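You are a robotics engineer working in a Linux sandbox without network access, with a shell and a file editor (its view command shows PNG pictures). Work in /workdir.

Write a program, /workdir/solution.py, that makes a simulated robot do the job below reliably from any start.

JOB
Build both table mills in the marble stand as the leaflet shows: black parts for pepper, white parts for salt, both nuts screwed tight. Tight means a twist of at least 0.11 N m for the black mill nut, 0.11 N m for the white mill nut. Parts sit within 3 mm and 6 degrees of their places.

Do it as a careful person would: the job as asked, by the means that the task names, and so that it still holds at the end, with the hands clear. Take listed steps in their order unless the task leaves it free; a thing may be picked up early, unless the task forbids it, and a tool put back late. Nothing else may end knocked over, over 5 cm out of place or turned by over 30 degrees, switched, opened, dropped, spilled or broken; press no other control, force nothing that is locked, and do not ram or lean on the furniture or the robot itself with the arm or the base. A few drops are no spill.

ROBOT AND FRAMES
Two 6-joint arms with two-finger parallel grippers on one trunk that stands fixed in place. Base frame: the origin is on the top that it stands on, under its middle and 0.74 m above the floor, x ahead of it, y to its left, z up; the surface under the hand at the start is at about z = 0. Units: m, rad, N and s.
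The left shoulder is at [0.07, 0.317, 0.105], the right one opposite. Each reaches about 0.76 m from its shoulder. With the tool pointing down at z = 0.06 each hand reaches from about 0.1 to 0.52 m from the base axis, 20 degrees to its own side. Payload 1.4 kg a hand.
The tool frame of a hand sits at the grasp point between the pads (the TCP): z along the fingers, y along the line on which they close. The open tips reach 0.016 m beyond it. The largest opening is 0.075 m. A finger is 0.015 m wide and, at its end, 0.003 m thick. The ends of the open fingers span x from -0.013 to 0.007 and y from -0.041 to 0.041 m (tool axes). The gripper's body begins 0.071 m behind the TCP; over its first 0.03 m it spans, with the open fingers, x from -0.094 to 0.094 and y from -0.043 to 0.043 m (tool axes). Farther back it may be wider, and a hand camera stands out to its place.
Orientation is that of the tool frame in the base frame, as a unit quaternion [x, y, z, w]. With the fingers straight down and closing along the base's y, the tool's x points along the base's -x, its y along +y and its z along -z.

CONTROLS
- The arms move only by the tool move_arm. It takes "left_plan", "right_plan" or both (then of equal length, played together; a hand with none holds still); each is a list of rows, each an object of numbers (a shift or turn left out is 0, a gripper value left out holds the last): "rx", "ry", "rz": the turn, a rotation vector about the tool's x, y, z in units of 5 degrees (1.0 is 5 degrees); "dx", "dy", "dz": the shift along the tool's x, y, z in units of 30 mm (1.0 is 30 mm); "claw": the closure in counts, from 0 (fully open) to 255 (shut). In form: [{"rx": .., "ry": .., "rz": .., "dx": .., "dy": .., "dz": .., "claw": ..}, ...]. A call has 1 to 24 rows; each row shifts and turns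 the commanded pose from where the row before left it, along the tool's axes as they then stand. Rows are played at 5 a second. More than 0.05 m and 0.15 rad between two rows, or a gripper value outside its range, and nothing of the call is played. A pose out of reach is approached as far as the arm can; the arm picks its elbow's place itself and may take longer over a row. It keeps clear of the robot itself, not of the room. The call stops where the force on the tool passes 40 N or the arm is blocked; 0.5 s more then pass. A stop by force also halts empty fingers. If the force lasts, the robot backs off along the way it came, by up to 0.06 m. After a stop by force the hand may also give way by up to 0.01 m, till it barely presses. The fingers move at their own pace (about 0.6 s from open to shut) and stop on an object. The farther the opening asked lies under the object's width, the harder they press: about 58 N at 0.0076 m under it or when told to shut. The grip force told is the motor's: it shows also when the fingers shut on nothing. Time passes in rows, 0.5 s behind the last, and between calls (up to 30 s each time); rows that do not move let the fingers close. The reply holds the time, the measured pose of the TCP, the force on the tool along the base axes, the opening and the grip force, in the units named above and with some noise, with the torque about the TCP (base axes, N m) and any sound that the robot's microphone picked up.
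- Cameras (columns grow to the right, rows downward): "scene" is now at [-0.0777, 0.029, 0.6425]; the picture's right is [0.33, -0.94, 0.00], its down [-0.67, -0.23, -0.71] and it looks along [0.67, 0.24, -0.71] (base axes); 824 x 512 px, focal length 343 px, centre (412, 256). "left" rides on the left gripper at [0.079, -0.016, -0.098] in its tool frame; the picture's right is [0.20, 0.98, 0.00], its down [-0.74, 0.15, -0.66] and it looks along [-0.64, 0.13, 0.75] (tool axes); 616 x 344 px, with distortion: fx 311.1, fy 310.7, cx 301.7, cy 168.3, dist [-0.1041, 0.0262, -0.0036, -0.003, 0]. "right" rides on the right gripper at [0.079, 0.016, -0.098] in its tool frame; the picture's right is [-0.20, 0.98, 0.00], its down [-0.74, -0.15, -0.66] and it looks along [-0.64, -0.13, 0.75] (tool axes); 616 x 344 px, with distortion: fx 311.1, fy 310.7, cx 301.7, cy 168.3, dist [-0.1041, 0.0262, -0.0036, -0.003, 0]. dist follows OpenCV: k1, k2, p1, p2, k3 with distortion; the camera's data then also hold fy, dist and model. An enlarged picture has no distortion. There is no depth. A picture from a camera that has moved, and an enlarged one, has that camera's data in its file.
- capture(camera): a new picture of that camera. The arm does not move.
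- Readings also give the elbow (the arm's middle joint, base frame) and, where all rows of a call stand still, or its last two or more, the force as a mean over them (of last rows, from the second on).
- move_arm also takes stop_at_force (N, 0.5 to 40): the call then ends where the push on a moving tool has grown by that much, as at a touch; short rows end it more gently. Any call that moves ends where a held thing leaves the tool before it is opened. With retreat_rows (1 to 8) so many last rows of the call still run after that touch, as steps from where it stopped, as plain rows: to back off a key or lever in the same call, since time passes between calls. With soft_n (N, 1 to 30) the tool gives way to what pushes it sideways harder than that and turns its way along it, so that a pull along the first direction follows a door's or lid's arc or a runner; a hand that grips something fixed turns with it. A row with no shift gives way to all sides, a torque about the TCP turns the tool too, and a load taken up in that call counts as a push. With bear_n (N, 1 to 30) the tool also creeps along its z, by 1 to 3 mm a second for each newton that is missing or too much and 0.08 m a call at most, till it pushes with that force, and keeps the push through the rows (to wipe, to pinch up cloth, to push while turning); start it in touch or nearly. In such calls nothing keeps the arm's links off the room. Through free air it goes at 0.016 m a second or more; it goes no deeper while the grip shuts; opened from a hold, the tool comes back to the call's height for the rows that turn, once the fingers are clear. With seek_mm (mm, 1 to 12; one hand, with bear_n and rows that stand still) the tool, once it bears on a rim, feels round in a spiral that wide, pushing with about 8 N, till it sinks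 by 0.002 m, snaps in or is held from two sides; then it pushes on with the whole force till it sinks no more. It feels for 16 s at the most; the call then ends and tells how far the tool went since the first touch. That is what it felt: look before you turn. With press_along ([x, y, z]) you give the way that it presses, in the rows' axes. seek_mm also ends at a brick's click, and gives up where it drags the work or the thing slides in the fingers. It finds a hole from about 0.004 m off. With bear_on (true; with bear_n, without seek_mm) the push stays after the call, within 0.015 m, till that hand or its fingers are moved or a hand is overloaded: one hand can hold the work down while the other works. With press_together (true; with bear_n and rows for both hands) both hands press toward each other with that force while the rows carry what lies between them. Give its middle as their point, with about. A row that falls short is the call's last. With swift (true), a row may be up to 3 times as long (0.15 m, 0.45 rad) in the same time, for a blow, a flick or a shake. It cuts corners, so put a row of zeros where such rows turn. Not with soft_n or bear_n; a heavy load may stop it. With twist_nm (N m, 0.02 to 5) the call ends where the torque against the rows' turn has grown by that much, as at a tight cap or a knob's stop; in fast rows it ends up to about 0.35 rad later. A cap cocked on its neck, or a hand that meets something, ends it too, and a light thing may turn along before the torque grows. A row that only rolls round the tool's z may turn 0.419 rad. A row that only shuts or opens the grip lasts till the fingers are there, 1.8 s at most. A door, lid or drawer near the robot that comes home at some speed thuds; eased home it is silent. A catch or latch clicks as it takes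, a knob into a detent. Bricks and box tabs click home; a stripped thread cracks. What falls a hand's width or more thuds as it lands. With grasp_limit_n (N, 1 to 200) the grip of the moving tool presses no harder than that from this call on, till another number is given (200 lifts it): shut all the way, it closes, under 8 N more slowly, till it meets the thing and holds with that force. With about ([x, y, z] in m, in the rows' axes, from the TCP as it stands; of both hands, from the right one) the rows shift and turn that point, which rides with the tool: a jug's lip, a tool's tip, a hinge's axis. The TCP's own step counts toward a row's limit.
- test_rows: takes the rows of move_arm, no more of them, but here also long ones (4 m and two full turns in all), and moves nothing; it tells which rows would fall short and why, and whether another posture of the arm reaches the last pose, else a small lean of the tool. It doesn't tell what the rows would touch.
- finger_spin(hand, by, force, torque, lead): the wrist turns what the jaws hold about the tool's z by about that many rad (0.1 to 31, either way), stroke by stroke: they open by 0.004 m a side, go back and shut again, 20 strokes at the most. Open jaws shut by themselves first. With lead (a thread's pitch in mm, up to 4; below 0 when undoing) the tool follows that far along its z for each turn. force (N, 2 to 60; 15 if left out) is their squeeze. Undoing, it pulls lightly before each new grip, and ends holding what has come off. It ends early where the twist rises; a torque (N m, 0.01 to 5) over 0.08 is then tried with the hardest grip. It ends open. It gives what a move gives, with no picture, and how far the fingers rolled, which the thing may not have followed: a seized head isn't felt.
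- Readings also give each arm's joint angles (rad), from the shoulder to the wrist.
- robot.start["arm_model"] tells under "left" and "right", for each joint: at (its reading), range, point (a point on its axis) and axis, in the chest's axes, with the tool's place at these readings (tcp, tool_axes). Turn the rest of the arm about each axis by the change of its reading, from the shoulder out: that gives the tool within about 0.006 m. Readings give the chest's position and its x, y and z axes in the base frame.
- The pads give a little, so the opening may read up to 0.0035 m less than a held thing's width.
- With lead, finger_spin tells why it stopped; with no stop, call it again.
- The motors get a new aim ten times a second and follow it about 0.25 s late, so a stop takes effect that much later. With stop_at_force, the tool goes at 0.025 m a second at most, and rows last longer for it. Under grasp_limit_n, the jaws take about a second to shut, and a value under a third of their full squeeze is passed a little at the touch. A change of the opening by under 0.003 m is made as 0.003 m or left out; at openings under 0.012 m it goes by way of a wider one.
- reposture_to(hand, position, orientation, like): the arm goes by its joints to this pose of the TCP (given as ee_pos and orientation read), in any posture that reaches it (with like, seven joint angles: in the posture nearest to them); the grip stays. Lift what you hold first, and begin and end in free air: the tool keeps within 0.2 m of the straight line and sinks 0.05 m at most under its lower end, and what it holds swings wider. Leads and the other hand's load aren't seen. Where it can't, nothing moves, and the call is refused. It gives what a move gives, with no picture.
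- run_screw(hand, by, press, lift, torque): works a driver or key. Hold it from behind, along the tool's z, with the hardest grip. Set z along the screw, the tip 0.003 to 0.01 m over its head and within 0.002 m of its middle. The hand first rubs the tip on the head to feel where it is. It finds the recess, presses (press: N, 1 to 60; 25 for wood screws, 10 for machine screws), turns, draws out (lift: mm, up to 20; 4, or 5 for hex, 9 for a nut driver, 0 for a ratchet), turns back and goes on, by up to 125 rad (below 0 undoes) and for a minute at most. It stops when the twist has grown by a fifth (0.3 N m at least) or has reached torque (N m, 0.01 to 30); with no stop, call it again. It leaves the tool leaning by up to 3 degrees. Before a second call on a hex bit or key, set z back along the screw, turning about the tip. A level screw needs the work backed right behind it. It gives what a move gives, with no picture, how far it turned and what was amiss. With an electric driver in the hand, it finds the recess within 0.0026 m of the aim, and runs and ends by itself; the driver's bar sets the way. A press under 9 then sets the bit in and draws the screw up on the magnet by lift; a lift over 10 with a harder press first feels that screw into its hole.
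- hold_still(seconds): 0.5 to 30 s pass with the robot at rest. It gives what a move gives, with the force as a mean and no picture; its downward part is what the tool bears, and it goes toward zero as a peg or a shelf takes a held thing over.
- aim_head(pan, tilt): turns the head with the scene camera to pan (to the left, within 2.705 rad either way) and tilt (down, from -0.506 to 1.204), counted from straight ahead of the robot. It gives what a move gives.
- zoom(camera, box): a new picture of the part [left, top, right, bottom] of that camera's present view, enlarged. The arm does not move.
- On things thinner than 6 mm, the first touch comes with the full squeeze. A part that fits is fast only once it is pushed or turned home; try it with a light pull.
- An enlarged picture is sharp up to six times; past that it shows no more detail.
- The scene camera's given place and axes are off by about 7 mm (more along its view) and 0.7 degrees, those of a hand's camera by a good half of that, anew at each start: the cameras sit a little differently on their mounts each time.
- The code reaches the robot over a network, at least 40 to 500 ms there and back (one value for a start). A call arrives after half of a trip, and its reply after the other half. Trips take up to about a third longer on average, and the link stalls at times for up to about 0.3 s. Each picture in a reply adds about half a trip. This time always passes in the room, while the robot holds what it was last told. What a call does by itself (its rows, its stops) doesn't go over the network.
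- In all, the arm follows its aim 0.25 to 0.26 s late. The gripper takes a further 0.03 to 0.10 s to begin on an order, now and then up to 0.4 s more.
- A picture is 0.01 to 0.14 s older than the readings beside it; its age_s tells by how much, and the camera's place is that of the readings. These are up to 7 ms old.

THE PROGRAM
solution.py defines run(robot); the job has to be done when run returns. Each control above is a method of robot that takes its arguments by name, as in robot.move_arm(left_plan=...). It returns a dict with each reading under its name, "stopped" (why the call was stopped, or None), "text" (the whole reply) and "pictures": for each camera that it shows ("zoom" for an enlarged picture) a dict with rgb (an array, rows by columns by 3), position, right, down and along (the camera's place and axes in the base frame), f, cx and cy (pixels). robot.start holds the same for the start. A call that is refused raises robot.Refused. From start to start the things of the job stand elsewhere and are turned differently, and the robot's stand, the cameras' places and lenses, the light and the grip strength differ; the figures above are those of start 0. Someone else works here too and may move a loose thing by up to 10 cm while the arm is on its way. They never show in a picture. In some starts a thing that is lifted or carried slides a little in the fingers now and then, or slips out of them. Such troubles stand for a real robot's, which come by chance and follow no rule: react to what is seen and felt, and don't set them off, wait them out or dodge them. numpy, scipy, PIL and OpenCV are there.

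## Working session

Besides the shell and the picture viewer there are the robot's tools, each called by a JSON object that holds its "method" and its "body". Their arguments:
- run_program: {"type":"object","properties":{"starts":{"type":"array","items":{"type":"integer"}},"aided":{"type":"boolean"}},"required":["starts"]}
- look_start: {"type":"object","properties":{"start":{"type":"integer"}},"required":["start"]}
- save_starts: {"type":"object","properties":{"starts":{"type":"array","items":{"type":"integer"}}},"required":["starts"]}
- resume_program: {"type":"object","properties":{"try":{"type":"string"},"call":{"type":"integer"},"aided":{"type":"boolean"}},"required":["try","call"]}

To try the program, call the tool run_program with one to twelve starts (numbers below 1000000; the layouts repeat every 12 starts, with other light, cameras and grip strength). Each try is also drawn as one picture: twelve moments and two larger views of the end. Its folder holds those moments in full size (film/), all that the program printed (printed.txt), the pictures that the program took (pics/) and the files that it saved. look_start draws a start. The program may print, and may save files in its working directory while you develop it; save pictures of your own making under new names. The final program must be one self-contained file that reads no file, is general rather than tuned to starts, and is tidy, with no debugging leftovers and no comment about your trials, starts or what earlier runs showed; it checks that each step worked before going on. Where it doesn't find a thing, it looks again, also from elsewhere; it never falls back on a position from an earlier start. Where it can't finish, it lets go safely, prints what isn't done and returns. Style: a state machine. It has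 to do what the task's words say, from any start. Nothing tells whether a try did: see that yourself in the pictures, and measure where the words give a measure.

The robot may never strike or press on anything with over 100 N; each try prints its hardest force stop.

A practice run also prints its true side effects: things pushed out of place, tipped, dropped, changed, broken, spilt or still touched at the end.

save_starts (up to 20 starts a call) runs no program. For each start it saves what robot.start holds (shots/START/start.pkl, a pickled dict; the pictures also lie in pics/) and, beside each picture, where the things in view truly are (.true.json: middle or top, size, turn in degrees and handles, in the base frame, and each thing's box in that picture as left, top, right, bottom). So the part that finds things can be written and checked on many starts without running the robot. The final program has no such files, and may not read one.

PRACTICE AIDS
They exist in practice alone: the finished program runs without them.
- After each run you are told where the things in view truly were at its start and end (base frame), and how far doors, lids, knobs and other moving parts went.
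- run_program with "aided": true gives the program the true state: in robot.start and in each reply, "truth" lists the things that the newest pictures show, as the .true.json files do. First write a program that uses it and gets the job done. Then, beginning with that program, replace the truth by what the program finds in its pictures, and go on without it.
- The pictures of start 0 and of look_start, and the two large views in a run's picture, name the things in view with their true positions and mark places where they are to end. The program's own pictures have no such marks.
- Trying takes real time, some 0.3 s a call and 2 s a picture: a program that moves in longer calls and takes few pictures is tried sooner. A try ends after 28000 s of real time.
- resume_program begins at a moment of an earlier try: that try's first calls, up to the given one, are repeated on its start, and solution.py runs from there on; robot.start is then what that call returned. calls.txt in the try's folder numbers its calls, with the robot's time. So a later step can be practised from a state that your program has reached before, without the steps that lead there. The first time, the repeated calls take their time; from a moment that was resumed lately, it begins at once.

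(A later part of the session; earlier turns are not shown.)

```bash
cd /workdir/dev; cat p3_arm.py p4_world.py
```

```text
# ---------------------------------------------------------------------------------- the robot

TIPS = vec(-0.002, 0.0, 0.016)      # the point between the fingertips, in the tool's frame
WIDEST = 0.075


def pointing(yaw, lean):
    """Tool axes that point down and lean by `lean` toward the bearing `yaw`; takes arrays too."""
    yaw, lean = np.broadcast_arrays(yaw, lean)
    turns = Rotation.from_euler("yz", np.c_[-lean.ravel(), yaw.ravel()]).as_matrix()
    return (turns * vec(-1, 1, -1)).reshape(yaw.shape + (3, 3))


def tips_at(point, R):
    return Pose(point - R @ TIPS, R)


class Chain:
    """An arm's kinematics, for arrays of postures: azimuth, shoulder, elbow, pitch, yaw and roll."""

    UPPER, FORE, FORE_BEND, WRIST = 0.264, 0.2522, 0.2402, 0.074
    TOOL = vec(0.044, 0.0, 0.1663)
    LOW = vec(-2.5, -1.536, 0.25, -1.536, -1.536, -2.06)
    HIGH = vec(2.5, 2.06, 3.054, 1.536, 1.536, 2.06)

    def __init__(self, side):
        self.side, self.base = side, vec(0.06, 0.3 * side, 0.0)

    def links(self, q):
        """The tool's place and axes, the joints' places and the direction of the yaw joint."""
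        q = np.moveaxis(np.asarray(q), -1, 0)[..., None]
        ahead = np.cos(q[0]) * vec(1, 0, 0) + np.sin(q[0]) * vec(0, 1, 0)

        def tilted(angle):
            return ahead * np.sin(angle) + UP * np.cos(angle)

        shoulder = self.base + 0.02 * ahead + 0.105 * UP
        elbow = shoulder + self.UPPER * tilted(q[1])
        knuckle = elbow + self.FORE * tilted(q[1] + q[2] - self.FORE_BEND)
        link, pin = tilted(q[1] + q[2] + q[3]), tilted(q[1] + q[2] + q[3] - np.pi / 2)
        wrist = knuckle + self.WRIST * link
        z = link * np.cos(q[4]) + np.cross(UP, ahead) * np.sin(q[4])
        x = -pin * np.cos(q[5]) - np.cross(z, pin) * np.sin(q[5])
        R = np.stack([x, np.cross(z, x), z], axis=-1)
        return wrist + R @ self.TOOL, R, (shoulder, elbow, knuckle, wrist), pin

    def solve(self, p, R):
        """The postures for these tool poses, and how far (rad) each lies inside the arm's limits."""
        wrist = p - R @ self.TOOL - self.base
        azimuth, out = bearing(wrist), norm(wrist[..., :2])
        ahead = unit(wrist * vec(1, 1, 0))
        x, z = R[..., 0], R[..., 2]
        tilt = np.arctan2(np.sum(z * ahead, axis=-1), z[..., 2]) % (2 * np.pi)
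        yaw = np.arcsin(np.clip(np.sum(z * np.cross(UP, ahead), axis=-1), -1, 1))
        pin = UP * np.sin(tilt)[..., None] - ahead * np.cos(tilt)[..., None]
        roll = np.arctan2(-np.sum(x * np.cross(z, pin), axis=-1), -np.sum(x * pin, axis=-1))
        u, v = out - 0.02 - self.WRIST * np.sin(tilt), wrist[..., 2] - 0.105 - self.WRIST * np.cos(tilt)
        bend = np.arccos(np.clip((u * u + v * v - self.UPPER ** 2 - self.FORE ** 2) / (2 * self.UPPER * self.FORE), -1, 1))
        shoulder = np.arctan2(u, v) - np.arctan2(self.FORE * np.sin(bend), self.UPPER + self.FORE * np.cos(bend))
        elbow = bend + self.FORE_BEND
        q = np.stack([azimuth, shoulder, elbow, tilt - shoulder - elbow, yaw, roll], axis=-1)
        return q, np.minimum(np.minimum(q - self.LOW, self.HIGH - q).min(axis=-1), 4 * (out - 0.05))

    def hand_balls(self, opening):
        """Balls (x, y, z, radius) in the tool's frame that fill the hand; the first 16 are the fingers' ends."""
        finger = [(0, 2, 12, 5), (2, 4, 1, 7), (-12, 3, 0, 8), (0, 7, -15, 10), (-18, 6, -15, 10), (-33, 4, -17, 8),
                  (-4, 13, -35, 15), (-28, 11, -35, 14), (-52, 8, -38, 12), (-4, 15, -55, 17), (-30, 14, -55, 17),
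                  (-56, 10, -55, 16), (-81, 6, -57, 14)]
        balls = [(x, side * (opening / MM / 2 + y), z, r) for x, y, z, r in finger for side in (-1, 1)]
        balls += [(x, y, -72, 18) for x in (-80, -55, -30, -4) for y in (-30, 0, 30)]
        balls += [(-44, 0, z, 31) for z in (-100, -130, -160)]
        balls += [(28, 0, -90, 15), (55, -8 * self.side, -95, 15), (86, -18 * self.side, -106, 22)]
        return np.array(balls) * MM

    def balls(self, q, carried):
        """Centres and radii of balls that fill the arm: those `carried` in the tool's frame, then the links'."""
        p, R, (shoulder, elbow, knuckle, wrist), pin = self.links(q)
        links = [(wrist + 0.04 * pin, 0.037), (wrist + 0.072 * pin, 0.037), (knuckle, 0.048), (elbow, 0.055)]
        links += [(elbow + (knuckle - elbow) * t, 0.048) for t in (0.25, 0.5, 0.75)]
        links += [(shoulder + (elbow - shoulder) * t, 0.042) for t in (0.75, 0.5, 0.25)] + [(shoulder, 0.055)]
        centres = np.concatenate([p[..., None, :] + carried[:, :3] @ np.swapaxes(R, -1, -2),
                                  np.stack([centre for centre, _ in links], axis=-2)], axis=-2)
        return centres, np.r_[carried[:, 3], [radius for _, radius in links]]


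class Link:
    """The calls to the robot, and its latest readings."""

    def __init__(self, robot):
        self.robot, self.readings = robot, dict(robot.start)

    def call(self, control, **arguments):
        try:
            reply = getattr(self.robot, control)(**arguments)
        except self.robot.Refused as refusal:
            raise Trouble(f"{control} was refused: {refusal}") from None
        self.readings.update(reply)
        return reply


class Camera:
    """Takes enlarged pictures of chosen spots."""

    def __init__(self, link, name):
        self.link, self.name = link, name
        self.whole = View(link.call("capture", camera=name)["pictures"][name])

    def enlarge(self, pixel, times):
        half = self.whole.size / (2 * np.clip(times, 1.0, 6.0))
        middle = np.clip(pixel, half, self.whole.size - half)
        box = [float(v) for v in (*(middle - half), *(middle + half))]
        return View(self.link.call("zoom", camera=self.name, box=box)["pictures"]["zoom"])

    def nominal(self, points):
        return points

    def look(self, points, border):
        """A picture that holds these points and `border` (m) around them."""
        points = self.nominal(np.atleast_2d(points))
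        pixels = self.whole.project(points)
        pad = border * self.whole.f / max(self.whole.depth(points).min(), 0.03)
        low, high = pixels.min(axis=0) - pad, pixels.max(axis=0) + pad
        return self.enlarge((low + high) / 2, (self.whole.size / (high - low)).min())


class HeadCamera(Camera):
    """Looks down on the whole table; the plates under the arms show how far off its given place is."""

    def __init__(self, link):
        link.call("aim_head", pan=0.15, tilt=1.0)
        super().__init__(link, "scene")
        self.error = Pose(np.zeros(3))
        view = self.look(PLATES.corners, 0.03)
        fit = Fit(view, PLATES, self.error, 0.015, vec(0.03, 0.012, 0.025), pivot=view.eye[2]).run(6)
        if fit.score > 0.5:
            self.error = fit.pose

    def nominal(self, points):
        return self.error.point(points)

    def enlarge(self, pixel, times):
        view = super().enlarge(pixel, times)
        view.eye, view.axes = self.error.local(view.eye), view.axes @ self.error.R
        return view


class HandCamera(Camera):
    """Its pictures are placed by the arm's readings and by `shift`, its measured offset on the mount."""

    def __init__(self, arm):
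        super().__init__(arm.link, arm.name)
        self.arm, self.first_pose, self.shift, self.trust = arm, arm.pose, np.zeros(3), 0.6
        self.place = arm.pose.local(self.whole.eye)
        self.sight = unit(self.whole.axes[2] - 0.2 * self.whole.axes[1]) @ arm.pose.R

    def nominal(self, points):
        return self.first_pose.point(self.arm.pose.local(points) - self.shift)

    def frames(self, local):
        """Whether points, given in the tool's frame, show in the picture beyond the fingers."""
        pixels = self.whole.project(self.first_pose.point(local))
        return self.whole.holds(pixels, 30) & (pixels[..., 1] < 0.6 * self.whole.size[1])

    def enlarge(self, pixel, times):
        view = super().enlarge(pixel, times)
        view.eye = view.eye + self.arm.pose.R @ self.shift
        return view

    def true_up(self):
        """Measures the camera's offset by where it sees its own fingertips; the clearest measurement holds."""
        pose = self.arm.pose
        fit = Fit(self.look(pose.point(vec(0, 0, -0.005)), 0.045), fingertips(self.arm.opening), pose, 0.005, 0.005).run(2)
        if fit.score > self.trust:
            self.trust, self.shift = fit.score, self.shift - pose.local(fit.pose.p)


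class Arm:
    """Moves one arm through poses that are given as the readings give them."""

    STEP, TURN = 0.035, 0.13

    def __init__(self, link, name, side):
        self.link, self.name, self.chain = link, name, Chain(side)
        self.camera = HandCamera(self)
        self.load = None        # the Thing in the fingers
        self.grip = self.first_grip = None      # its pose in the tool's frame: now, and as it was taken

    def reading(self, what):
        return np.array(self.link.readings[f"{self.name}_{what}"], float)

    @property
    def pose(self):
        return Pose(self.reading("ee_pos"), Rotation.from_quat(self.reading("orientation")).as_matrix())

    @property
    def opening(self):
        return float(self.reading("gripper_width"))

    @property
    def posture(self):
        return self.chain.solve(self.pose.p, self.pose.R)[0]

    def body(self, shrink=1.0):
        """The arm as it stands, as a (shape, pose) pair."""
        centres, radii = self.chain.balls(self.posture, self.chain.hand_balls(self.opening))
        return Balls(centres, radii * shrink), Pose(np.zeros(3))

    def fingers(self):
        """The fingers as they stand, as (shape, pose) pairs."""
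        pose = self.pose
        return [(block, pose * Pose((0, side * self.opening / 2, 0))) for side in (-1, 1) for block in FINGERS[side]]

    def screens(self, camera):
        """The arm as far as it may hide things from this camera."""
        if camera is not self.camera:
            return [self.body(0.85)]
        centres, radii = self.chain.balls(self.posture, np.zeros((0, 4)))
        return self.fingers() + [(PALM, self.pose), (Balls(centres, 0.85 * radii), ORIGIN)]

    @staticmethod
    def rows(poses):
        rows = []
        for a, b in zip(poses, poses[1:]):
            step = np.r_[a.local(b.p) / 0.03, rotvec_of(a.R.T @ b.R) / np.radians(5)]
            rows.append(dict(zip(("dx", "dy", "dz", "rx", "ry", "rz"), map(float, step))))
        return rows

    @staticmethod
    def claw_row(opening):
        return {"claw": float(np.clip(255 * (1 - opening / WIDEST), 0, 255))}

    def play(self, rows, **options):
        """Plays rows. Tells whether a stop that was asked for ended them; any other stop is a Trouble."""
        options = {name: value for name, value in options.items() if value is not None}
        for first in range(0, len(rows), 24):
            stopped = self.link.call("move_arm", **{f"{self.name}_plan": rows[first:first + 24]}, **options)["stopped"]
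            if stopped and "asked" not in stopped:
                raise Trouble(f"the {self.name} arm {stopped.split(';')[0]}")
            if stopped:
                return True
        return False

    def line(self, start, goal, step, turn):
        swing = rotvec_of(goal.R @ start.R.T)
        count = int(max(norm(goal.p - start.p) / step, norm(swing) / turn)) + 1
        return [Pose(start.p + (goal.p - start.p) * t, rot(swing * t) @ start.R) for t in np.linspace(0, 1, count + 1)]

    def slide(self, goal, step=0.015, **options):
        """Moves in a straight line; tells whether a touch stopped it."""
        return self.play(self.rows(self.line(self.pose, goal, step, 0.1)), **options)

    def settle(self, goal, tolerance=1.0 * MM):
        """Moves in a straight line, and again for what the soft joints left over."""
        for _ in range(3):
            self.slide(goal)
            if norm(self.pose.p - goal.p) < tolerance:
                break
        if norm(self.pose.p - goal.p) > 0.008:
            raise Trouble(f"the {self.name} arm fell short of its goal")

    def sweep(self, postures):
        """Moves evenly from posture to posture, slowly at the ends."""
        poses = [Pose(*self.chain.links(postures[0])[:2])]
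        for a, b in zip(postures, postures[1:]):
            p, R = self.chain.links(np.linspace(a, b, 200))[:2]
            turns = Rotation.from_matrix(R[1:] @ np.swapaxes(R[:-1], 1, 2)).magnitude()
            effort = np.r_[0, np.cumsum(np.maximum(norm(np.diff(p, axis=0)) / self.STEP, turns / self.TURN))]
            marks = np.linspace(0, effort[-1], int(effort[-1]) + 2)
            marks = np.sort(np.r_[marks[1:], 0.3 * marks[1], marks[-1] - 0.3 * marks[1]])
            for t in np.interp(marks, effort, np.linspace(0, 1, 200)):
                poses.append(Pose(*self.chain.links(a + (b - a) * t)[:2]))
        self.play(self.rows(poses))

    def open(self, opening):
        if abs(opening - self.opening) > 0.003:
            self.play([self.claw_row(opening)])

    @staticmethod
    def centred(grip, shape):
        """A part's pose in the tool's frame, drawn to the middle between the fingers."""
        held = grip.on_axis(np.clip(grip.local(TIPS)[2], 0, shape.height))
        return grip.turned(turn_onto(grip.axis, grip.axis * vec(1, 0, 1)), held).shifted(vec(0, -held[1], 0))

    def take(self, thing, pose, force):
        """Shuts the fingers on a part that was seen at this pose."""
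        grip = self.centred(self.pose.inverse() * pose, thing.shape)
        self.play([self.claw_row(0.0)], grasp_limit_n=force)
        self.load, self.grip, self.first_grip = thing, grip, grip
        if not self.holding():
            self.let_go()
            raise Trouble(f"the {self.name} hand got no hold of the {thing}")

    def review_grip(self, screens=()):
        """Fits the held part, which may have slid or turned between the fingers but cannot have moved through them."""
        shape, across = self.load.shape, self.pose.R[:, 1]
        view = self.camera.look((self.pose * self.grip).point(shape.corners), 0.008)
        near, wide = (Fit(view, shape, self.pose * self.centred(grip, shape), lopsided(across, 0.0008, slide),
                          lopsided(across, turn, 0.015), self.fingers() + list(screens))
                      for grip, slide, turn in ((self.grip, 0.0012, 0.025), (self.first_grip, 0.004, 0.12)))
        moved = near.run().score < 0.7 and wide.run().score > 0.55 and wide.evidence > near.evidence + 0.1
        fit = wide if moved else near
        if fit.score < 0.42:
            return None
        self.grip = self.pose.inverse() * fit.pose
        return fit

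    def holding(self):
        return self.load is not None and -0.0085 < self.opening - 2 * self.load.shape.radius < 0.003

    def check_load(self):
        if self.load and not self.holding():
            raise Trouble(f"the {self.name} hand has lost its hold of the {self.load}")

    def let_go(self):
        self.open(self.load.opening)
        self.load = None

# ---------------------------------------------------------------------------------- the world

ORIGIN = Pose(np.zeros(3))
COLOURS = ("black", "white")
STEPS = ("jar", "spring", "ring", "cone", "crown", "nut")       # the leaflet's order
STEEL = ("spring", "crown")                                     # these fit either mill


class Thing:
    """A part of a mill; its pose has its origin in the middle of the part's underside."""

    def __init__(self, kind, colour, pose, score=1.0):
        self.kind, self.colour, self.pose, self.score = kind, "steel" if kind in STEEL else colour, pose, score
        self.shape, self.tries = SHAPES[kind], 0
        self.rough = False      # whether it was only seen from afar by a hand's camera
        self.opening = min(2 * self.shape.radius + 0.02, WIDEST)

    def __str__(self):
        return f"{self.colour} {self.kind}"

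    @property
    def middle(self):
        return self.pose.on_axis(self.shape.height / 2)

    @property
    def upright(self):
        return self.pose.axis[2] > 0.7

    @property
    def lying(self):
        return abs(self.pose.axis[2]) <= 0.7

    @property
    def rest_height(self):
        """How high its middle is over what it rests on."""
        return self.shape.radius if self.lying else self.shape.height / 2

    def hidden(self, screens, eye):
        points = self.pose.point(self.shape.corners[::4])
        return np.any([shape.hides(pose, points, eye) for shape, pose in screens if pose is not self.pose], axis=0).mean() > 0.3

    def among(self, things):
        return any(self.kind == other.kind and norm(self.middle - other.middle) < 0.02 + self.shape.radius for other in things)


class Mill:
    """One mill as far as it is built."""

    def __init__(self, colour):
        self.colour, self.well = colour, None
        self.checked, self.tight = True, False  # whether its last part was seen to sit right; whether its nut is tight
        self.parts, self.shapes = [], []        # with each part, the shape of all up to it

    def __str__(self):
        return "pepper mill" if self.colour == "black" else "salt mill"

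    @property
    def shape(self):
        return self.shapes[-1]

    def add(self, kind):
        self.shapes.append(self.shape.topped(SHAPES[kind], SEATS[kind]) if self.parts else SHAPES[kind])
        self.parts.append(kind)
        self.checked = False

    def remove(self):
        del self.parts[-1], self.shapes[-1]
        self.checked = True

    def needs(self):
        """The (kind, colour) of the parts that are still to come, in their order."""
        return [(kind, "steel" if kind in STEEL else self.colour) for kind in STEPS[len(self.parts):]]


class World:
    """What is known of the table, as (shape, pose) pairs and Things."""

    BODY = [(Block.slab(72, 200, 12), Pose((0.06, y, 0))) for y in (-0.3, 0.3)] + [
        (drum(42, 140), Pose((0.065, y, 0))) for y in (-0.3, 0.3)] + [(drum(54, 30), Pose((0.01, 0, 0)))]
    MAST = (drum(38, 700), ORIGIN)

    def __init__(self):
        self.room, self.clutter, self.loose = [], [], []
        self.stand = self.board = None
        self.mills = [Mill(colour) for colour in COLOURS]

    def furniture(self, without=()):
        solids = self.BODY + self.room + [(STAND, self.stand)] * bool(self.stand and STAND not in without)
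        return solids + [(mill.shape, Pose(mill.well)) for mill in self.mills if mill.parts and mill not in without]

    def pegs(self):
        return [(PEG, self.board * Pose(peg)) for peg in PEGS] if self.board else []

    def solids(self, without=()):
        solids = self.furniture(without) + self.clutter + self.pegs() + [self.MAST]
        solids += [(BOARD, self.board)] * bool(self.board and BOARD not in without)
        return solids + [(thing.shape, thing.pose) for thing in self.loose if thing not in without]

    def replace(self, old, new):
        """Notes a part that a hand has seen or put down, as resting squarely on what is under it."""
        axis = unit(new.pose.axis * (vec(1, 1, 0) if new.lying else UP))
        axis = axis * (-1 if new.shape.reversible and axis[2] < 0 else 1)
        middle = at_height(new.middle, self.floor(new.middle) + new.rest_height)
        new.pose = Pose.along(middle - axis * new.shape.height / 2, axis)
        new.tries = old.tries if old else 0
        self.loose = [thing for thing in self.loose if thing is not old] + [new]

    def floor(self, point):
        """The height of what a part would stand on here."""
        slabs = [(shape, pose) for shape, pose in ((STAND, self.stand), (BOARD, self.board)) if pose]
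        return max((shape.height for shape, pose in slabs if shape.gap(pose, at_height(point, 0.004)) < 0), default=0.0)

    @staticmethod
    def within_reach(points):
        return (np.hypot(points[..., 0] - 0.06, np.abs(points[..., 1]) - 0.3) < 0.68) & (points[..., 0] > -0.03) & (norm(points[..., :2]) > 0.085)

    def wanted(self):
        """The (kind, colour) of each part that is not built in yet."""
        return [part for mill in self.mills for part in mill.needs()]


def less(wanted, things):
    """What remains of a list of (kind, colour) when these things are taken from it."""
    rest = list(wanted)
    for thing in things:
        if (thing.kind, thing.colour) in rest:
            rest.remove((thing.kind, thing.colour))
    return rest


def clearance(solids, centres, radii, most=0.04):
    """The least gap between any of the balls and any solid, up to `most`; balls lie along the last axis."""
    points = centres.reshape(-1, 3)
    radii = np.broadcast_to(radii, centres.shape[:-1]).ravel()
    gaps = np.full(len(points), most)
    for shape, pose in solids:
        corners = pose.point(shape.corners)
        low, high = corners.min(axis=0) - most, corners.max(axis=0) + most
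        near = np.arange(len(points))
        for k in (2, 1, 0):
            near = near[(points[near, k] + radii[near] > low[k]) & (points[near, k] - radii[near] < high[k])]
        if len(near):
            gaps[near] = np.minimum(gaps[near], shape.gap(pose, points[near]) - radii[near])
    return gaps.reshape(centres.shape[:-1]).min(axis=-1)
```

```bash
cd /workdir/dev; cat p5_survey.py p6_plan.py
```

```text
# ---------------------------------------------------------------------------------- the survey

class TopView(View):
    """A camera's whole view, laid flat on the table in cells of 1 mm, and what in it is not wood."""

    FAR, LEFT, ROWS, COLUMNS = 0.85, 0.85, 950, 1560

    def __init__(self, camera, tiles):
        size = camera.whole.size
        views = [camera.enlarge((vec(i, j) + 0.5) * size / tiles, tiles) for i in range(tiles) for j in range(tiles)]
        eye = views[0].eye
        super().__init__(dict(rgb=np.zeros((self.ROWS, self.COLUMNS, 3)), position=eye, f=eye[2] / MM,
                              right=(0, -1, 0), down=(-1, 0, 0), along=-UP,
                              cx=(self.LEFT - eye[1]) / MM, cy=(self.FAR - eye[0]) / MM))
        self.x, self.y = self.FAR - (np.arange(self.ROWS) + 0.5) * MM, self.LEFT - (np.arange(self.COLUMNS) + 0.5) * MM
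        self.seen = np.zeros((self.ROWS, self.COLUMNS), bool)
        cells = np.stack(np.broadcast_arrays(self.x[:, None], self.y, 0.0), axis=-1).astype(np.float32)
        for view in views:
            pixels = view.project(cells).astype(np.float32)
            inside = view.holds(pixels, -1.5)
            self.rgb[inside] = cv2.remap(view.rgb, pixels, None, cv2.INTER_LINEAR, borderMode=cv2.BORDER_REPLICATE)[inside]
            self.seen |= inside
        self.tell_from_wood()

    def tell_from_wood(self):
        smooth = cv2.GaussianBlur(self.rgb, (0, 0), 0.9) + 1.0
        few = smooth[::4, ::4][self.seen[::4, ::4] & (self.x[::4, None] < 0.6) & (np.abs(self.y[::4]) < 0.6)]
        warmth = few[:, 0] / few[:, 2]
        warm = few[(warmth > np.percentile(warmth, 55)) & (norm(few) > np.median(norm(few)))]
        self.wood = unit(np.median(unit(warm), axis=0)).astype(np.float32)
        light = smooth @ self.wood
        tint = norm(smooth - light[..., None] * self.wood) / np.maximum(light, 0.3 * np.median(norm(warm)))
        woody = ((tint < 0.04) & self.seen & (light > 0.3 * np.median(norm(warm))))[::4, ::4].astype(np.float32) + 1e-4
        around = cv2.GaussianBlur(light[::4, ::4] * woody, (0, 0), 6) / cv2.GaussianBlur(woody, (0, 0), 6)
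        self.light = light / cv2.resize(around, light.shape[::-1])
        self.green = smooth[..., 1] / smooth[..., 0] / (self.wood[1] / self.wood[0])
        self.red = self.seen & (self.green < 0.6) & (self.light > 0.3)
        self.foreign = self.seen * np.maximum(np.clip((tint - 0.035) / 0.07, 0, 1), np.clip((0.58 - self.light) / 0.2, 0, 1))

    def shade(self, points):
        return self.sample(self.rgb, self.project(points)).mean() + 1.0

    def shadow(self, solids, grow=0):
        """The cells that these solids cover."""
        mask = np.zeros(self.seen.shape, np.uint8)
        for shape, pose in solids:
            for corners in pose.point(shape.hulls) - self.eye + 0.005 * UP:
                low, high = corners[corners[:, 2] < 0][:, None], corners[corners[:, 2] >= 0]
                cut = low + (high - low) * low[..., 2:] / (low[..., 2:] - high[:, 2:])
                outline = self.project(np.vstack([low[:, 0], cut.reshape(-1, 3)]) + self.eye - 0.005 * UP)
                if len(outline):
                    cv2.fillConvexPoly(mask, cv2.convexHull(np.round(outline).astype(np.int32)), 1)
        return cv2.dilate(mask, disc(grow)) > 0

    def blobs(self, image, sigma):
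        """How much each cell is the middle of a bright round spot of about this size."""
        shrink = max(1, int(sigma / 3))
        small = cv2.GaussianBlur(image.astype(np.float32), (0, 0), sigma)[::shrink, ::shrink]
        xx, yy, xy = (cv2.Sobel(small, cv2.CV_32F, *order) / 4 for order in ((2, 0), (0, 2), (1, 1)))
        roundness = -(xx + yy) / 2 - np.hypot((xx - yy) / 2, xy)
        spread = np.float32([[1 / shrink, 0, 0], [0, 1 / shrink, 0]])
        return cv2.warpAffine(roundness, spread, image.shape[::-1], flags=cv2.INTER_LINEAR | cv2.WARP_INVERSE_MAP) * (sigma / shrink) ** 2

    def patches(self, mask, least):
        """The outlines, as points on the table, of the mask's patches of at least this many cells."""
        outlines = cv2.findContours(mask.astype(np.uint8), cv2.RETR_EXTERNAL, cv2.CHAIN_APPROX_NONE)[0]
        return [self.on_plane(outline[:, 0].astype(float)) for outline in outlines if cv2.contourArea(outline) >= least]


def disc(radius):
    return cv2.getStructuringElement(cv2.MORPH_ELLIPSE, (2 * radius + 1,) * 2)


def opened(mask, kernel):
    return cv2.morphologyEx(mask.astype(np.uint8), cv2.MORPH_OPEN, kernel) > 0


def prism(outline, height):
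    return Block([(x / MM, y / MM, z) for x, y, *_ in outline for z in (0, height / MM)]), ORIGIN


def find_room(top):
    """The wall on the left, the wall ahead and the leaflets that lean before it."""
    x = np.arange(0.15, 0.6, 0.004)
    ys, slopes = np.arange(0.38, 0.84, MM), np.linspace(-0.04, 0.04, 9)
    lines = np.stack(np.broadcast_arrays(x, ys[:, None, None] + slopes[:, None] * (x - 0.35), 0.0), axis=-1)
    light = np.log(cv2.GaussianBlur(top.rgb.sum(axis=2), (0, 0), 1.5) + 10)
    inner, outer = (top.project(lines + (0, side * 0.004, 0)) for side in (-1, 1))
    step = np.median((top.sample(light, inner) - top.sample(light, outer)) * top.sample(np.float32(top.seen), outer), axis=-1).max(axis=1)
    left = ys[np.argmax(step)] if step.max() > 0.1 else top.LEFT
    between = (top.y < left - 0.05) & (top.y > -0.4)
    walled = (top.foreign[:, between] > 0.4).mean(axis=1) > 0.9
    ahead = top.x[walled & (top.x > 0.4)].min(initial=top.FAR)
    room = [prism([(x, y) for x in (-0.4, 1.2) for y in (left, 1.4)], 1.0),
            prism([(x, y) for x in (ahead - 0.02, 1.4) for y in (-1.4, 1.4)], 1.0)]
    paper = (top.foreign > 0.4) & (top.x[:, None] < ahead) & (top.x[:, None] > 0.3) & (top.y < left)
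    paper = opened(cv2.morphologyEx(paper.astype(np.uint8), cv2.MORPH_CLOSE, disc(2)), np.ones((140, 75), np.uint8))
    for outline in top.patches(paper, 0):
        if outline[:, 0].max() > ahead - 0.01:
            room.append(leaflet_on(outline))
    return room


def leaflet_on(outline):
    """A leaning leaflet whose foot is the longest straight stretch on the near side of this outline."""
    near = outline[outline[:, 0] < outline[:, 0].max() - 0.1]
    feet = [(np.round((near[:, 0] - slope * near[:, 1]) / 0.004), slope) for slope in np.linspace(-0.15, 0.15, 31)]
    rank, slope = max(feet, key=lambda foot: np.unique(foot[0], return_counts=True)[1].max())
    values, counts = np.unique(rank, return_counts=True)
    foot = values[np.argmax(counts)] * 0.004
    ys = near[np.abs(near[:, 0] - slope * near[:, 1] - foot) < 0.012, 1]
    ends = (ys.min() - (0.3 if ys.min() < -0.5 else 0.0), ys.max())
    corners = [(foot + slope * y + back, y, z) for y in ends for back, z in ((0, 0), (0.15, 0.265), (0.2, 0.265), (0.2, 0))]
    return Block(np.array(corners) / MM), ORIGIN


def find_stand(top, world, arms):
    """Finds the marble stand, and which of its wells has the white label."""
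    marble = opened((top.green > 1.2) & (top.light > 0.35) & top.seen & ~top.shadow(world.BODY + world.room + arms), disc(4))
    guesses = [world.stand] if world.stand else []
    for outline in top.patches(cv2.morphologyEx(marble.astype(np.uint8), cv2.MORPH_CLOSE, disc(8)), 5000):
        middle, sides, angle = cv2.minAreaRect(np.float32(outline[:, :2]))
        middle = at_height(top.on_plane(top.project(at_height(middle, 0)), 0.8 * STAND.height), 0)
        guesses += [Pose(middle, rot(UP * np.radians(angle + 90 * (sides[0] < sides[1]) + turn))) for turn in (0, 180)]
    letters, bare = (np.stack(grid(np.linspace(-0.024, 0.024, 48), ys, [0.0]), axis=1)
                     for ys in (np.linspace(-0.005, 0.005, 10), np.linspace(0.010, 0.013, 3)))
    built = [mill for mill in world.mills if mill.parts]
    found = []
    for guess in guesses:
        mills = [(mill.shape, Pose(guess.point(world.stand.local(mill.well)))) for mill in built]
        fit = Fit(top, STAND, guess, vec(0.008, 0.008, 0.0003), vec(0.002, 0.002, 0.06), mills + arms).run()
        ink = [np.log(top.shade(fit.pose.point(label + letters)) / top.shade(fit.pose.point(label + bare))) for label in LABELS]
        if guess.R[:, 0] @ world.stand.R[:, 0] > 0 if built else min(ink) < -0.05 and max(ink) > 0.1:
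            found.append((fit.score, fit.pose, ink))
    score, pose, ink = max(found, key=lambda entry: entry[0], default=(0.0, None, None))
    if score < 0.5:
        raise Trouble("the marble stand and its labels are not in sight")
    wells = [world.stand.local(mill.well) for mill in world.mills] if built else [WELLS[i] for i in np.argsort(ink)]
    world.stand = Pose(at_height(pose.p, 0), rot(UP * bearing(pose.R[:, 0])))
    for mill, well in zip(world.mills, wells):
        mill.well = world.stand.point(well)


def find_board(top, camera, hidden):
    """The pose of the wooden parts board, known by its row of pegs; None if there is none."""
    spots = np.clip(top.blobs(np.clip(1 - top.light, 0, 0.5), 2.5), 0, 0.08) * ~hidden
    spots = cv2.dilate(spots, disc(2))[::2, ::2]
    rows = []
    for angle in np.arange(0, np.pi, 0.035):
        shifts = [top.project(level(angle) * peg[0] + UP * 0.014) - top.project(UP * 0.014) for peg in PEGS]
        total = sum(np.roll(spots, np.round(-shift[::-1] / 2).astype(int), axis=(0, 1)) for shift in shifts)
        rows.append((total.max(), angle, np.unravel_index(total.argmax(), total.shape)))
    for _, angle, (row, column) in sorted(rows, reverse=True)[:3]:
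        guess = Pose(at_height(top.on_plane(vec(column, row) * 2, 0.014), 0), rot(UP * angle))
        view = camera.look(guess.point(BOARD.corners), 0.02)
        fit = Fit(view, BOARD, guess, vec(0.004, 0.004, 0.001), vec(0.003, 0.003, 0.04)).run()
        if fit.score > 0.5:
            return fit.pose
    return None


def colour_of(fit):
    return "white" if fit.paleness() > 1.1 else "black"


def stances(kind, lying):
    """The axes that a part may have on the table, each with the height of the part's middle."""
    shape = SHAPES[kind]
    either_way = shape.reversible
    if lying:
        return [(level(angle), shape.radius) for angle in np.arange(0, np.pi * (2 - either_way), np.pi / 6)]
    return [(axis, shape.height / 2) for axis in ([UP] if either_way or kind == "jar" else [UP, -UP])]


class Spot:
    """A round patch in a top view that may be a part."""

    KINDS = {19: ("jar", "crown"), 9: ("ring", "cone", "nut"), 4: ("spring",)}      # by the patch's size in cells

    def __init__(self, top, cell, size, floor, promise):
        self.top, self.cell, self.size, self.floor, self.promise = top, cell, size, floor, promise
        self.index, self.view, self.best = (int(cell[1]), int(cell[0])), None, None

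    def guesses(self, kind, lying):
        shape = SHAPES[kind]
        marks = {"jar": (0.092, 0.045), "crown": (0.05, 0.025)}.get(kind, (0.6 * shape.height,))
        for (axis, height), mark in itertools.product(stances(kind, lying), marks):
            point = self.top.on_plane(self.cell, self.floor + height + axis[2] * (mark - shape.height / 2))
            yield Pose.along(point - axis * mark, axis)

    def try_out(self, camera, kinds, lying, screens, slack):
        """Fits these kinds of part here, and keeps the best."""
        reach = {4: 0.025, 9: 0.04, 19: 0.1}[self.size]
        for kind in set(kinds) & set(self.KINDS[self.size]):
            self.view = self.view or camera.look(self.top.on_plane(self.cell, self.floor + 0.5 * reach), reach)
            for guess in self.guesses(kind, lying):
                tilt = vec(0.05, 0.05, 0.2) if lying else slack
                spread = lopsided(guess.p - self.view.eye, 0.001 + 0.2 * slack, 0.002 + 0.0006 * self.size)
                fit = Fit(self.view, SHAPES[kind], guess, spread, tilt, screens)
                thing = self.judge(kind, fit.run(1 if lying else 2))
                if self.best is None or thing.score > self.best.score:
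                    self.best = thing

    def judge(self, kind, fit):
        """Weighs a fit by its edges and by whether the part's body differs from the wood."""
        back = [fit.pose.on_axis(t * fit.shape.height) + UP * fit.shape.radius / 2 for t in np.linspace(0.1, 0.9, 9)]
        mirrors = kind in STEEL and fit.pose.axis[2] < 0.7      # a steel face that is not turned up looks like the wood
        fill = self.top.sample(self.top.foreign, self.top.project(back if mirrors else fit.skin())).mean() / (0.25 if kind in STEEL else 0.55)
        thing = Thing(kind, colour_of(fit), fit.pose, fit.score * min(1.0, fill) * min(1.0, fit.share / 0.6))
        axis = unit(fit.pose.axis * (vec(1, 1, 0) if thing.lying else UP))
        middle = self.top.on_plane(self.top.project(thing.middle), self.floor + thing.rest_height)
        thing.pose = Pose.along(middle - axis * thing.shape.height / 2, axis)
        thing.score -= 0.0 if thing.upright else 0.05
        return thing


class Survey:
    """Finds the loose parts in a camera's top view. `slack` (rad) tells how truly that camera is placed."""

    SURE, LIKELY = 0.72, 0.57

    def __init__(self, camera, top, world, screens, slack, credible):
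        self.camera, self.top, self.world, self.slack, self.credible = camera, top, world, slack, credible
        self.screens = world.furniture() + screens
        self.hidden = top.shadow(self.screens) | ~top.seen
        self.other_job = ((ndimage.distance_transform_edt(~opened(top.red, disc(4))) < 10)
                          | (ndimage.distance_transform_edt(~opened(top.red, disc(25))) < 110)) & top.red.any()
        self.things, self.known = [], []

    def free(self):
        known = [(thing.shape, thing.pose) for thing in self.things] + self.world.pegs()
        return ~(self.hidden | self.top.shadow(known, 2))

    def covers(self, points):
        """Whether a small part at each of these points would have shown in full."""
        unseen = cv2.dilate(np.uint8(~self.free()), disc(18))
        return self.top.sample(np.float32(unseen), self.top.project(points)) < 0.5

    def spots(self, size):
        """The round patches of this size that have wood around them and that nothing explains yet."""
        top, free = self.top, self.free()
        odd = top.foreign * free
        crowd = np.float32(top.foreign > 0.3) * (0.5 + 0.5 * np.float32(free))
        roundness = top.blobs(odd, size)
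        peaks = (roundness == cv2.dilate(roundness, np.ones((3 * size,) * 2))) & (roundness > (0.05 if size < 9 else 0.11))
        around, spots = np.array(circle(0, 0, 0, 1))[:, :2], []
        for row, column in zip(*np.nonzero(peaks & free & ~self.other_job)):
            cell = vec(column, row)
            filled = np.mean([top.sample(odd, cell + around * size * reach) for reach in (0.4, 0.8, 1.2)])
            alone = 1 - np.mean(top.sample(crowd, cell + around * (2.3 * size + 6)))
            if filled > 0.5 and alone > (0.7 if size < 9 else 0.4) and self.world.within_reach(top.on_plane(cell)):
                spots.append(Spot(top, cell, size, self.world.floor(top.on_plane(cell, 0.015)), alone + filled))
        return sorted(spots, key=lambda spot: -spot.promise)[:16]

    def run(self, wanted):
        """Looks for the `wanted` parts: standing ones first, from large to small, then lying ones."""
        doubtful = []
        for size, kinds in Spot.KINDS.items():
            for spot in self.spots(size):
                if any(kind in kinds for kind, _ in less(wanted, self.things)) and self.free()[spot.index]:
                    spot.try_out(self.camera, kinds, False, self.screens, self.slack)
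                    if spot.best.among(self.known) or not self.credible(spot.best):
                        continue
                    if spot.best.score > self.SURE:
                        self.things.append(spot.best)
                    else:
                        doubtful.append(spot)
        lacking = [kind for kind, _ in less(wanted, self.things)]
        for spot in doubtful:
            if self.free()[spot.index]:
                spot.try_out(self.camera, lacking, True, self.screens, self.slack)
        for spot in sorted(doubtful, key=lambda spot: -spot.best.score - 0.3 * spot.promise):
            needed = (spot.best.kind, spot.best.colour) in less(wanted, self.things)
            near = norm(spot.best.middle - self.world.stand.p) < 0.7
            if needed and near and spot.best.score > self.LIKELY and self.free()[spot.index] and self.credible(spot.best):
                self.things.append(spot.best)
        return self.things

    def clutter(self, known):
        """Blocks that enclose whatever else is on the table; what is broad may also be tall."""
        rest = opened((self.top.foreign > 0.5) & self.free() & ~self.top.shadow(self.screens + [(thing.shape, thing.pose) for thing in known], 12), disc(5))
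        broad = opened(rest, disc(36))
        return [prism(outline[::3], height) for mask, height in ((rest, 0.035), (broad, 0.21))
                for outline in self.top.patches(mask, 150) if self.world.within_reach(outline).any()]

# ---------------------------------------------------------------------------------- planning

PARK = vec(0.0, -0.5, 1.1, 0.97, 0.0, 0.0)      # out of the head camera's sight of the table
TURNS = np.arange(-np.pi, np.pi, np.pi / 18)


def filling(shape):
    """Small balls (x, y, z, radius) just under a part's skin."""
    return np.array([(*point, 3) for r, low, high in shape.drums
                     for z in np.linspace(low + 3, high - 3, int((high - low) / 25) + 2)
                     for point in circle(0, 0, z, r - 3)[:40:5 if r > 7 else 40]]) * MM


class Planner:
    """Judges an arm's postures against solids, and finds ways among them."""

    MARGIN = 0.012

    def __init__(self, arm, solids, opening, chance):
        self.arm, self.chain, self.solids, self.chance = arm, arm.chain, solids, chance
        self.carried = self.chain.hand_balls(opening)
        self.carried[:, 3] += np.minimum(0.06 * norm(self.carried[:, :3] - TIPS), 0.01)
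        if arm.load:
            load = filling(arm.load.shape)
            self.carried = np.vstack([self.carried, np.c_[arm.grip.point(load[:, :3]), load[:, 3]]])

    def room(self, q):
        """For each posture, the least gap to a solid or to the arm itself, and the lowest point's height."""
        centres, radii = self.chain.balls(q, self.carried)
        hand, upper = slice(0, len(self.carried) + 2, 3), slice(-5, None)
        own = norm(centres[..., hand, None, :] - centres[..., None, upper, :]) - radii[hand, None] - radii[upper]
        gaps = np.minimum(clearance(self.solids, centres[..., :-2, :], radii[:-2]), own.min(axis=(-1, -2)))
        return gaps, (centres[..., 2] - radii).min(axis=-1)

    def judge(self, p, R, floor=0.0):
        """Takes rows of tool poses. Gives their postures and, by row, the least slack and room."""
        q, slack = self.chain.solve(p, np.broadcast_to(R, p.shape + (3,)))
        slack = slack.min(axis=1)
        room = np.full(len(p), -1.0)
        if (slack > 0.04).any():
            gaps, lowest = self.room(q[slack > 0.04])
            room[slack > 0.04] = np.where(lowest.min(axis=1) > floor - 0.004, gaps.min(axis=1), -1.0)
        return q, slack, room

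    @staticmethod
    def discomfort(slack, room):
        return 3 * np.maximum(0.25 - slack, 0) + 80 * np.maximum(0.012 - room, 0) + 300 * np.maximum(0.002 - room, 0)

    def hiding(self, postures, points, eye):
        """For each posture, the share of these points that the arm hides from the eye."""
        centres, radii = self.chain.balls(postures, self.carried)
        return np.array([Balls.cover(row, radii, points, eye).mean() for row in centres])

    def near(self, q):
        """Postures above and behind this one."""
        p, R = self.chain.links(q)[:2]
        shifts = np.array([way * length for way in (UP, -R[:, 2]) for length in (0.03, 0.07, 0.12)])
        moved, slack = self.chain.solve(p + shifts, np.broadcast_to(R, (len(shifts), 3, 3)))
        raised = [q + vec(0, -back, fold, 0, 0, 0) for back in (0.2, 0.45, 0.8) for fold in (0.0, 0.6 * back)]
        return list(moved[slack > 0]) + raised + [vec(q[0], -0.3, 1.3, 1.2, 0, 0)]

    def passable(self, a, b, ends, margin):
        """Whether the even move from a to b keeps the margin; near the `ends` of the way, less will do."""
        count = int(max(norm(self.chain.links(a)[0] - self.chain.links(b)[0]) / 0.01, np.abs(b - a).max() / 0.03)) + 2
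        q = np.linspace(a, b, count)
        p, _, (*_, wrist), _ = self.chain.links(q)
        out = np.sum((wrist - self.chain.base)[:, :2] * np.c_[np.cos(q[:, 0]), np.sin(q[:, 0])], axis=1)
        needed = np.min([gap - 0.002 + 0.25 * norm(p - place) for place, gap in ends], axis=0)
        return out.min() > 0.04 and np.all(np.minimum(*self.room(q)) > np.minimum(needed, margin))

    def route(self, goal):
        """The shortest free way from the arm's posture to this one, over a growing set of stops."""
        stops = [self.arm.posture, goal]
        ends = [(self.chain.links(q)[0], min(gaps[0] for gaps in self.room(q[None]))) for q in stops]
        stops += [np.clip(q, Chain.LOW + 0.05, Chain.HIGH - 0.05) for end in stops for q in self.near(end)]
        for margin in self.MARGIN * vec(1.5, 1.0, 0.7, 0.4):
            q = np.array(stops)
            q = q[(np.minimum(*self.room(q)) > margin / 2) | (np.arange(len(q)) < 2)]
            p = self.chain.links(q)[0]
            lengths, free = cdist(p, p) + 0.1 * cdist(q, q) + 0.03, set()
            while (before := shortest_path(lengths, indices=1, return_predecessors=True)[1])[0] >= 0:
                way = [0]
                while way[-1] != 1:
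                    way.append(before[way[-1]])
                for i, j in zip(way, way[1:]):
                    if (i, j) not in free and not self.passable(q[i], q[j], ends, margin):
                        lengths[i, j] = lengths[j, i] = 0.0
                        break
                    free.add((i, j))
                else:
                    return q[way]
            more = q[self.chance.integers(len(q), size=16)] + self.chance.normal(0, 0.25, (16, 6))
            stops += list(np.clip(more, Chain.LOW + 0.05, Chain.HIGH - 0.05))
        raise Trouble(f"there is no free way for the {self.arm.name} arm")

    def vantage(self, points, screens, leans, partner):
        """A posture from which the hand's camera sees these points well, across and clear of the sight of an eye at `partner`."""
        camera = self.arm.camera
        yaw, lean, distance = grid(TURNS + self.chance.uniform(0, 0.17), leans, (0.21, 0.25, 0.3, 0.36, 0.44))
        R = pointing(yaw, lean)
        sight = R @ camera.sight
        eyes = points.mean(axis=0) - distance[:, None] * sight
        q, slack, room = self.judge((eyes - R @ camera.place)[:, None], R[:, None], floor=0.03)
        good = (room > 0.02) & (slack > 0.1)
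        if not good.any():
            return None
        q, across = q[good, 0], unit((points.mean(axis=0) - partner) * vec(1, 1, 0))
        hidden = [np.any([shape.hides(pose, eyes[good], point) for shape, pose in screens], axis=0) for point in points]
        cost = 4 * np.mean(hidden, axis=0) + 3 * self.hiding(q, points, partner) + 2 * (sight[good] @ across) ** 2
        cost += 2.5 * distance[good] + 10 * (0.04 - room[good]) + np.maximum(0.3 - slack[good], 0)
        return q[np.argmin(cost)]


class Crew:
    """The arms and the head camera, with what they know of the table."""

    def __init__(self, robot):
        self.link = Link(robot)
        self.left, self.right = self.arms = Arm(self.link, "left", 1), Arm(self.link, "right", -1)
        self.world, self.head, self.chance = World(), None, np.random.default_rng(0)

    def planner(self, arm, opening=None, without=()):
        other = self.right if arm is self.left else self.left
        return Planner(arm, self.world.solids(without) + [other.body()], arm.opening if opening is None else opening, self.chance)

    def travel(self, arm, posture):
        arm.sweep(self.planner(arm).route(posture))
        goal = Pose(*arm.chain.links(posture)[:2])
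        if norm(arm.pose.p - goal.p) > 0.03:
            raise Trouble(f"the {arm.name} arm did not get to where it was sent")
        arm.check_load()

    def park(self, arm):
        if np.abs(arm.posture - PARK).max() > 0.15:
            self.travel(arm, PARK)

    def wake(self):
        """Raises both hands straight off the table, parks them and trues all cameras."""
        for arm in self.arms:
            tips, yaw = arm.pose.point(TIPS), arm.posture[0]
            arm.slide(tips_at(tips + 0.03 * UP, pointing(yaw, 0.15)))
            arm.slide(tips_at(at_height(tips, 0.22) - 0.02 * level(yaw), pointing(yaw, 0.55)))
            arm.camera.true_up()
            arm.sweep([arm.posture, PARK])
            arm.camera.true_up()
        self.head = HeadCamera(self.link)
```

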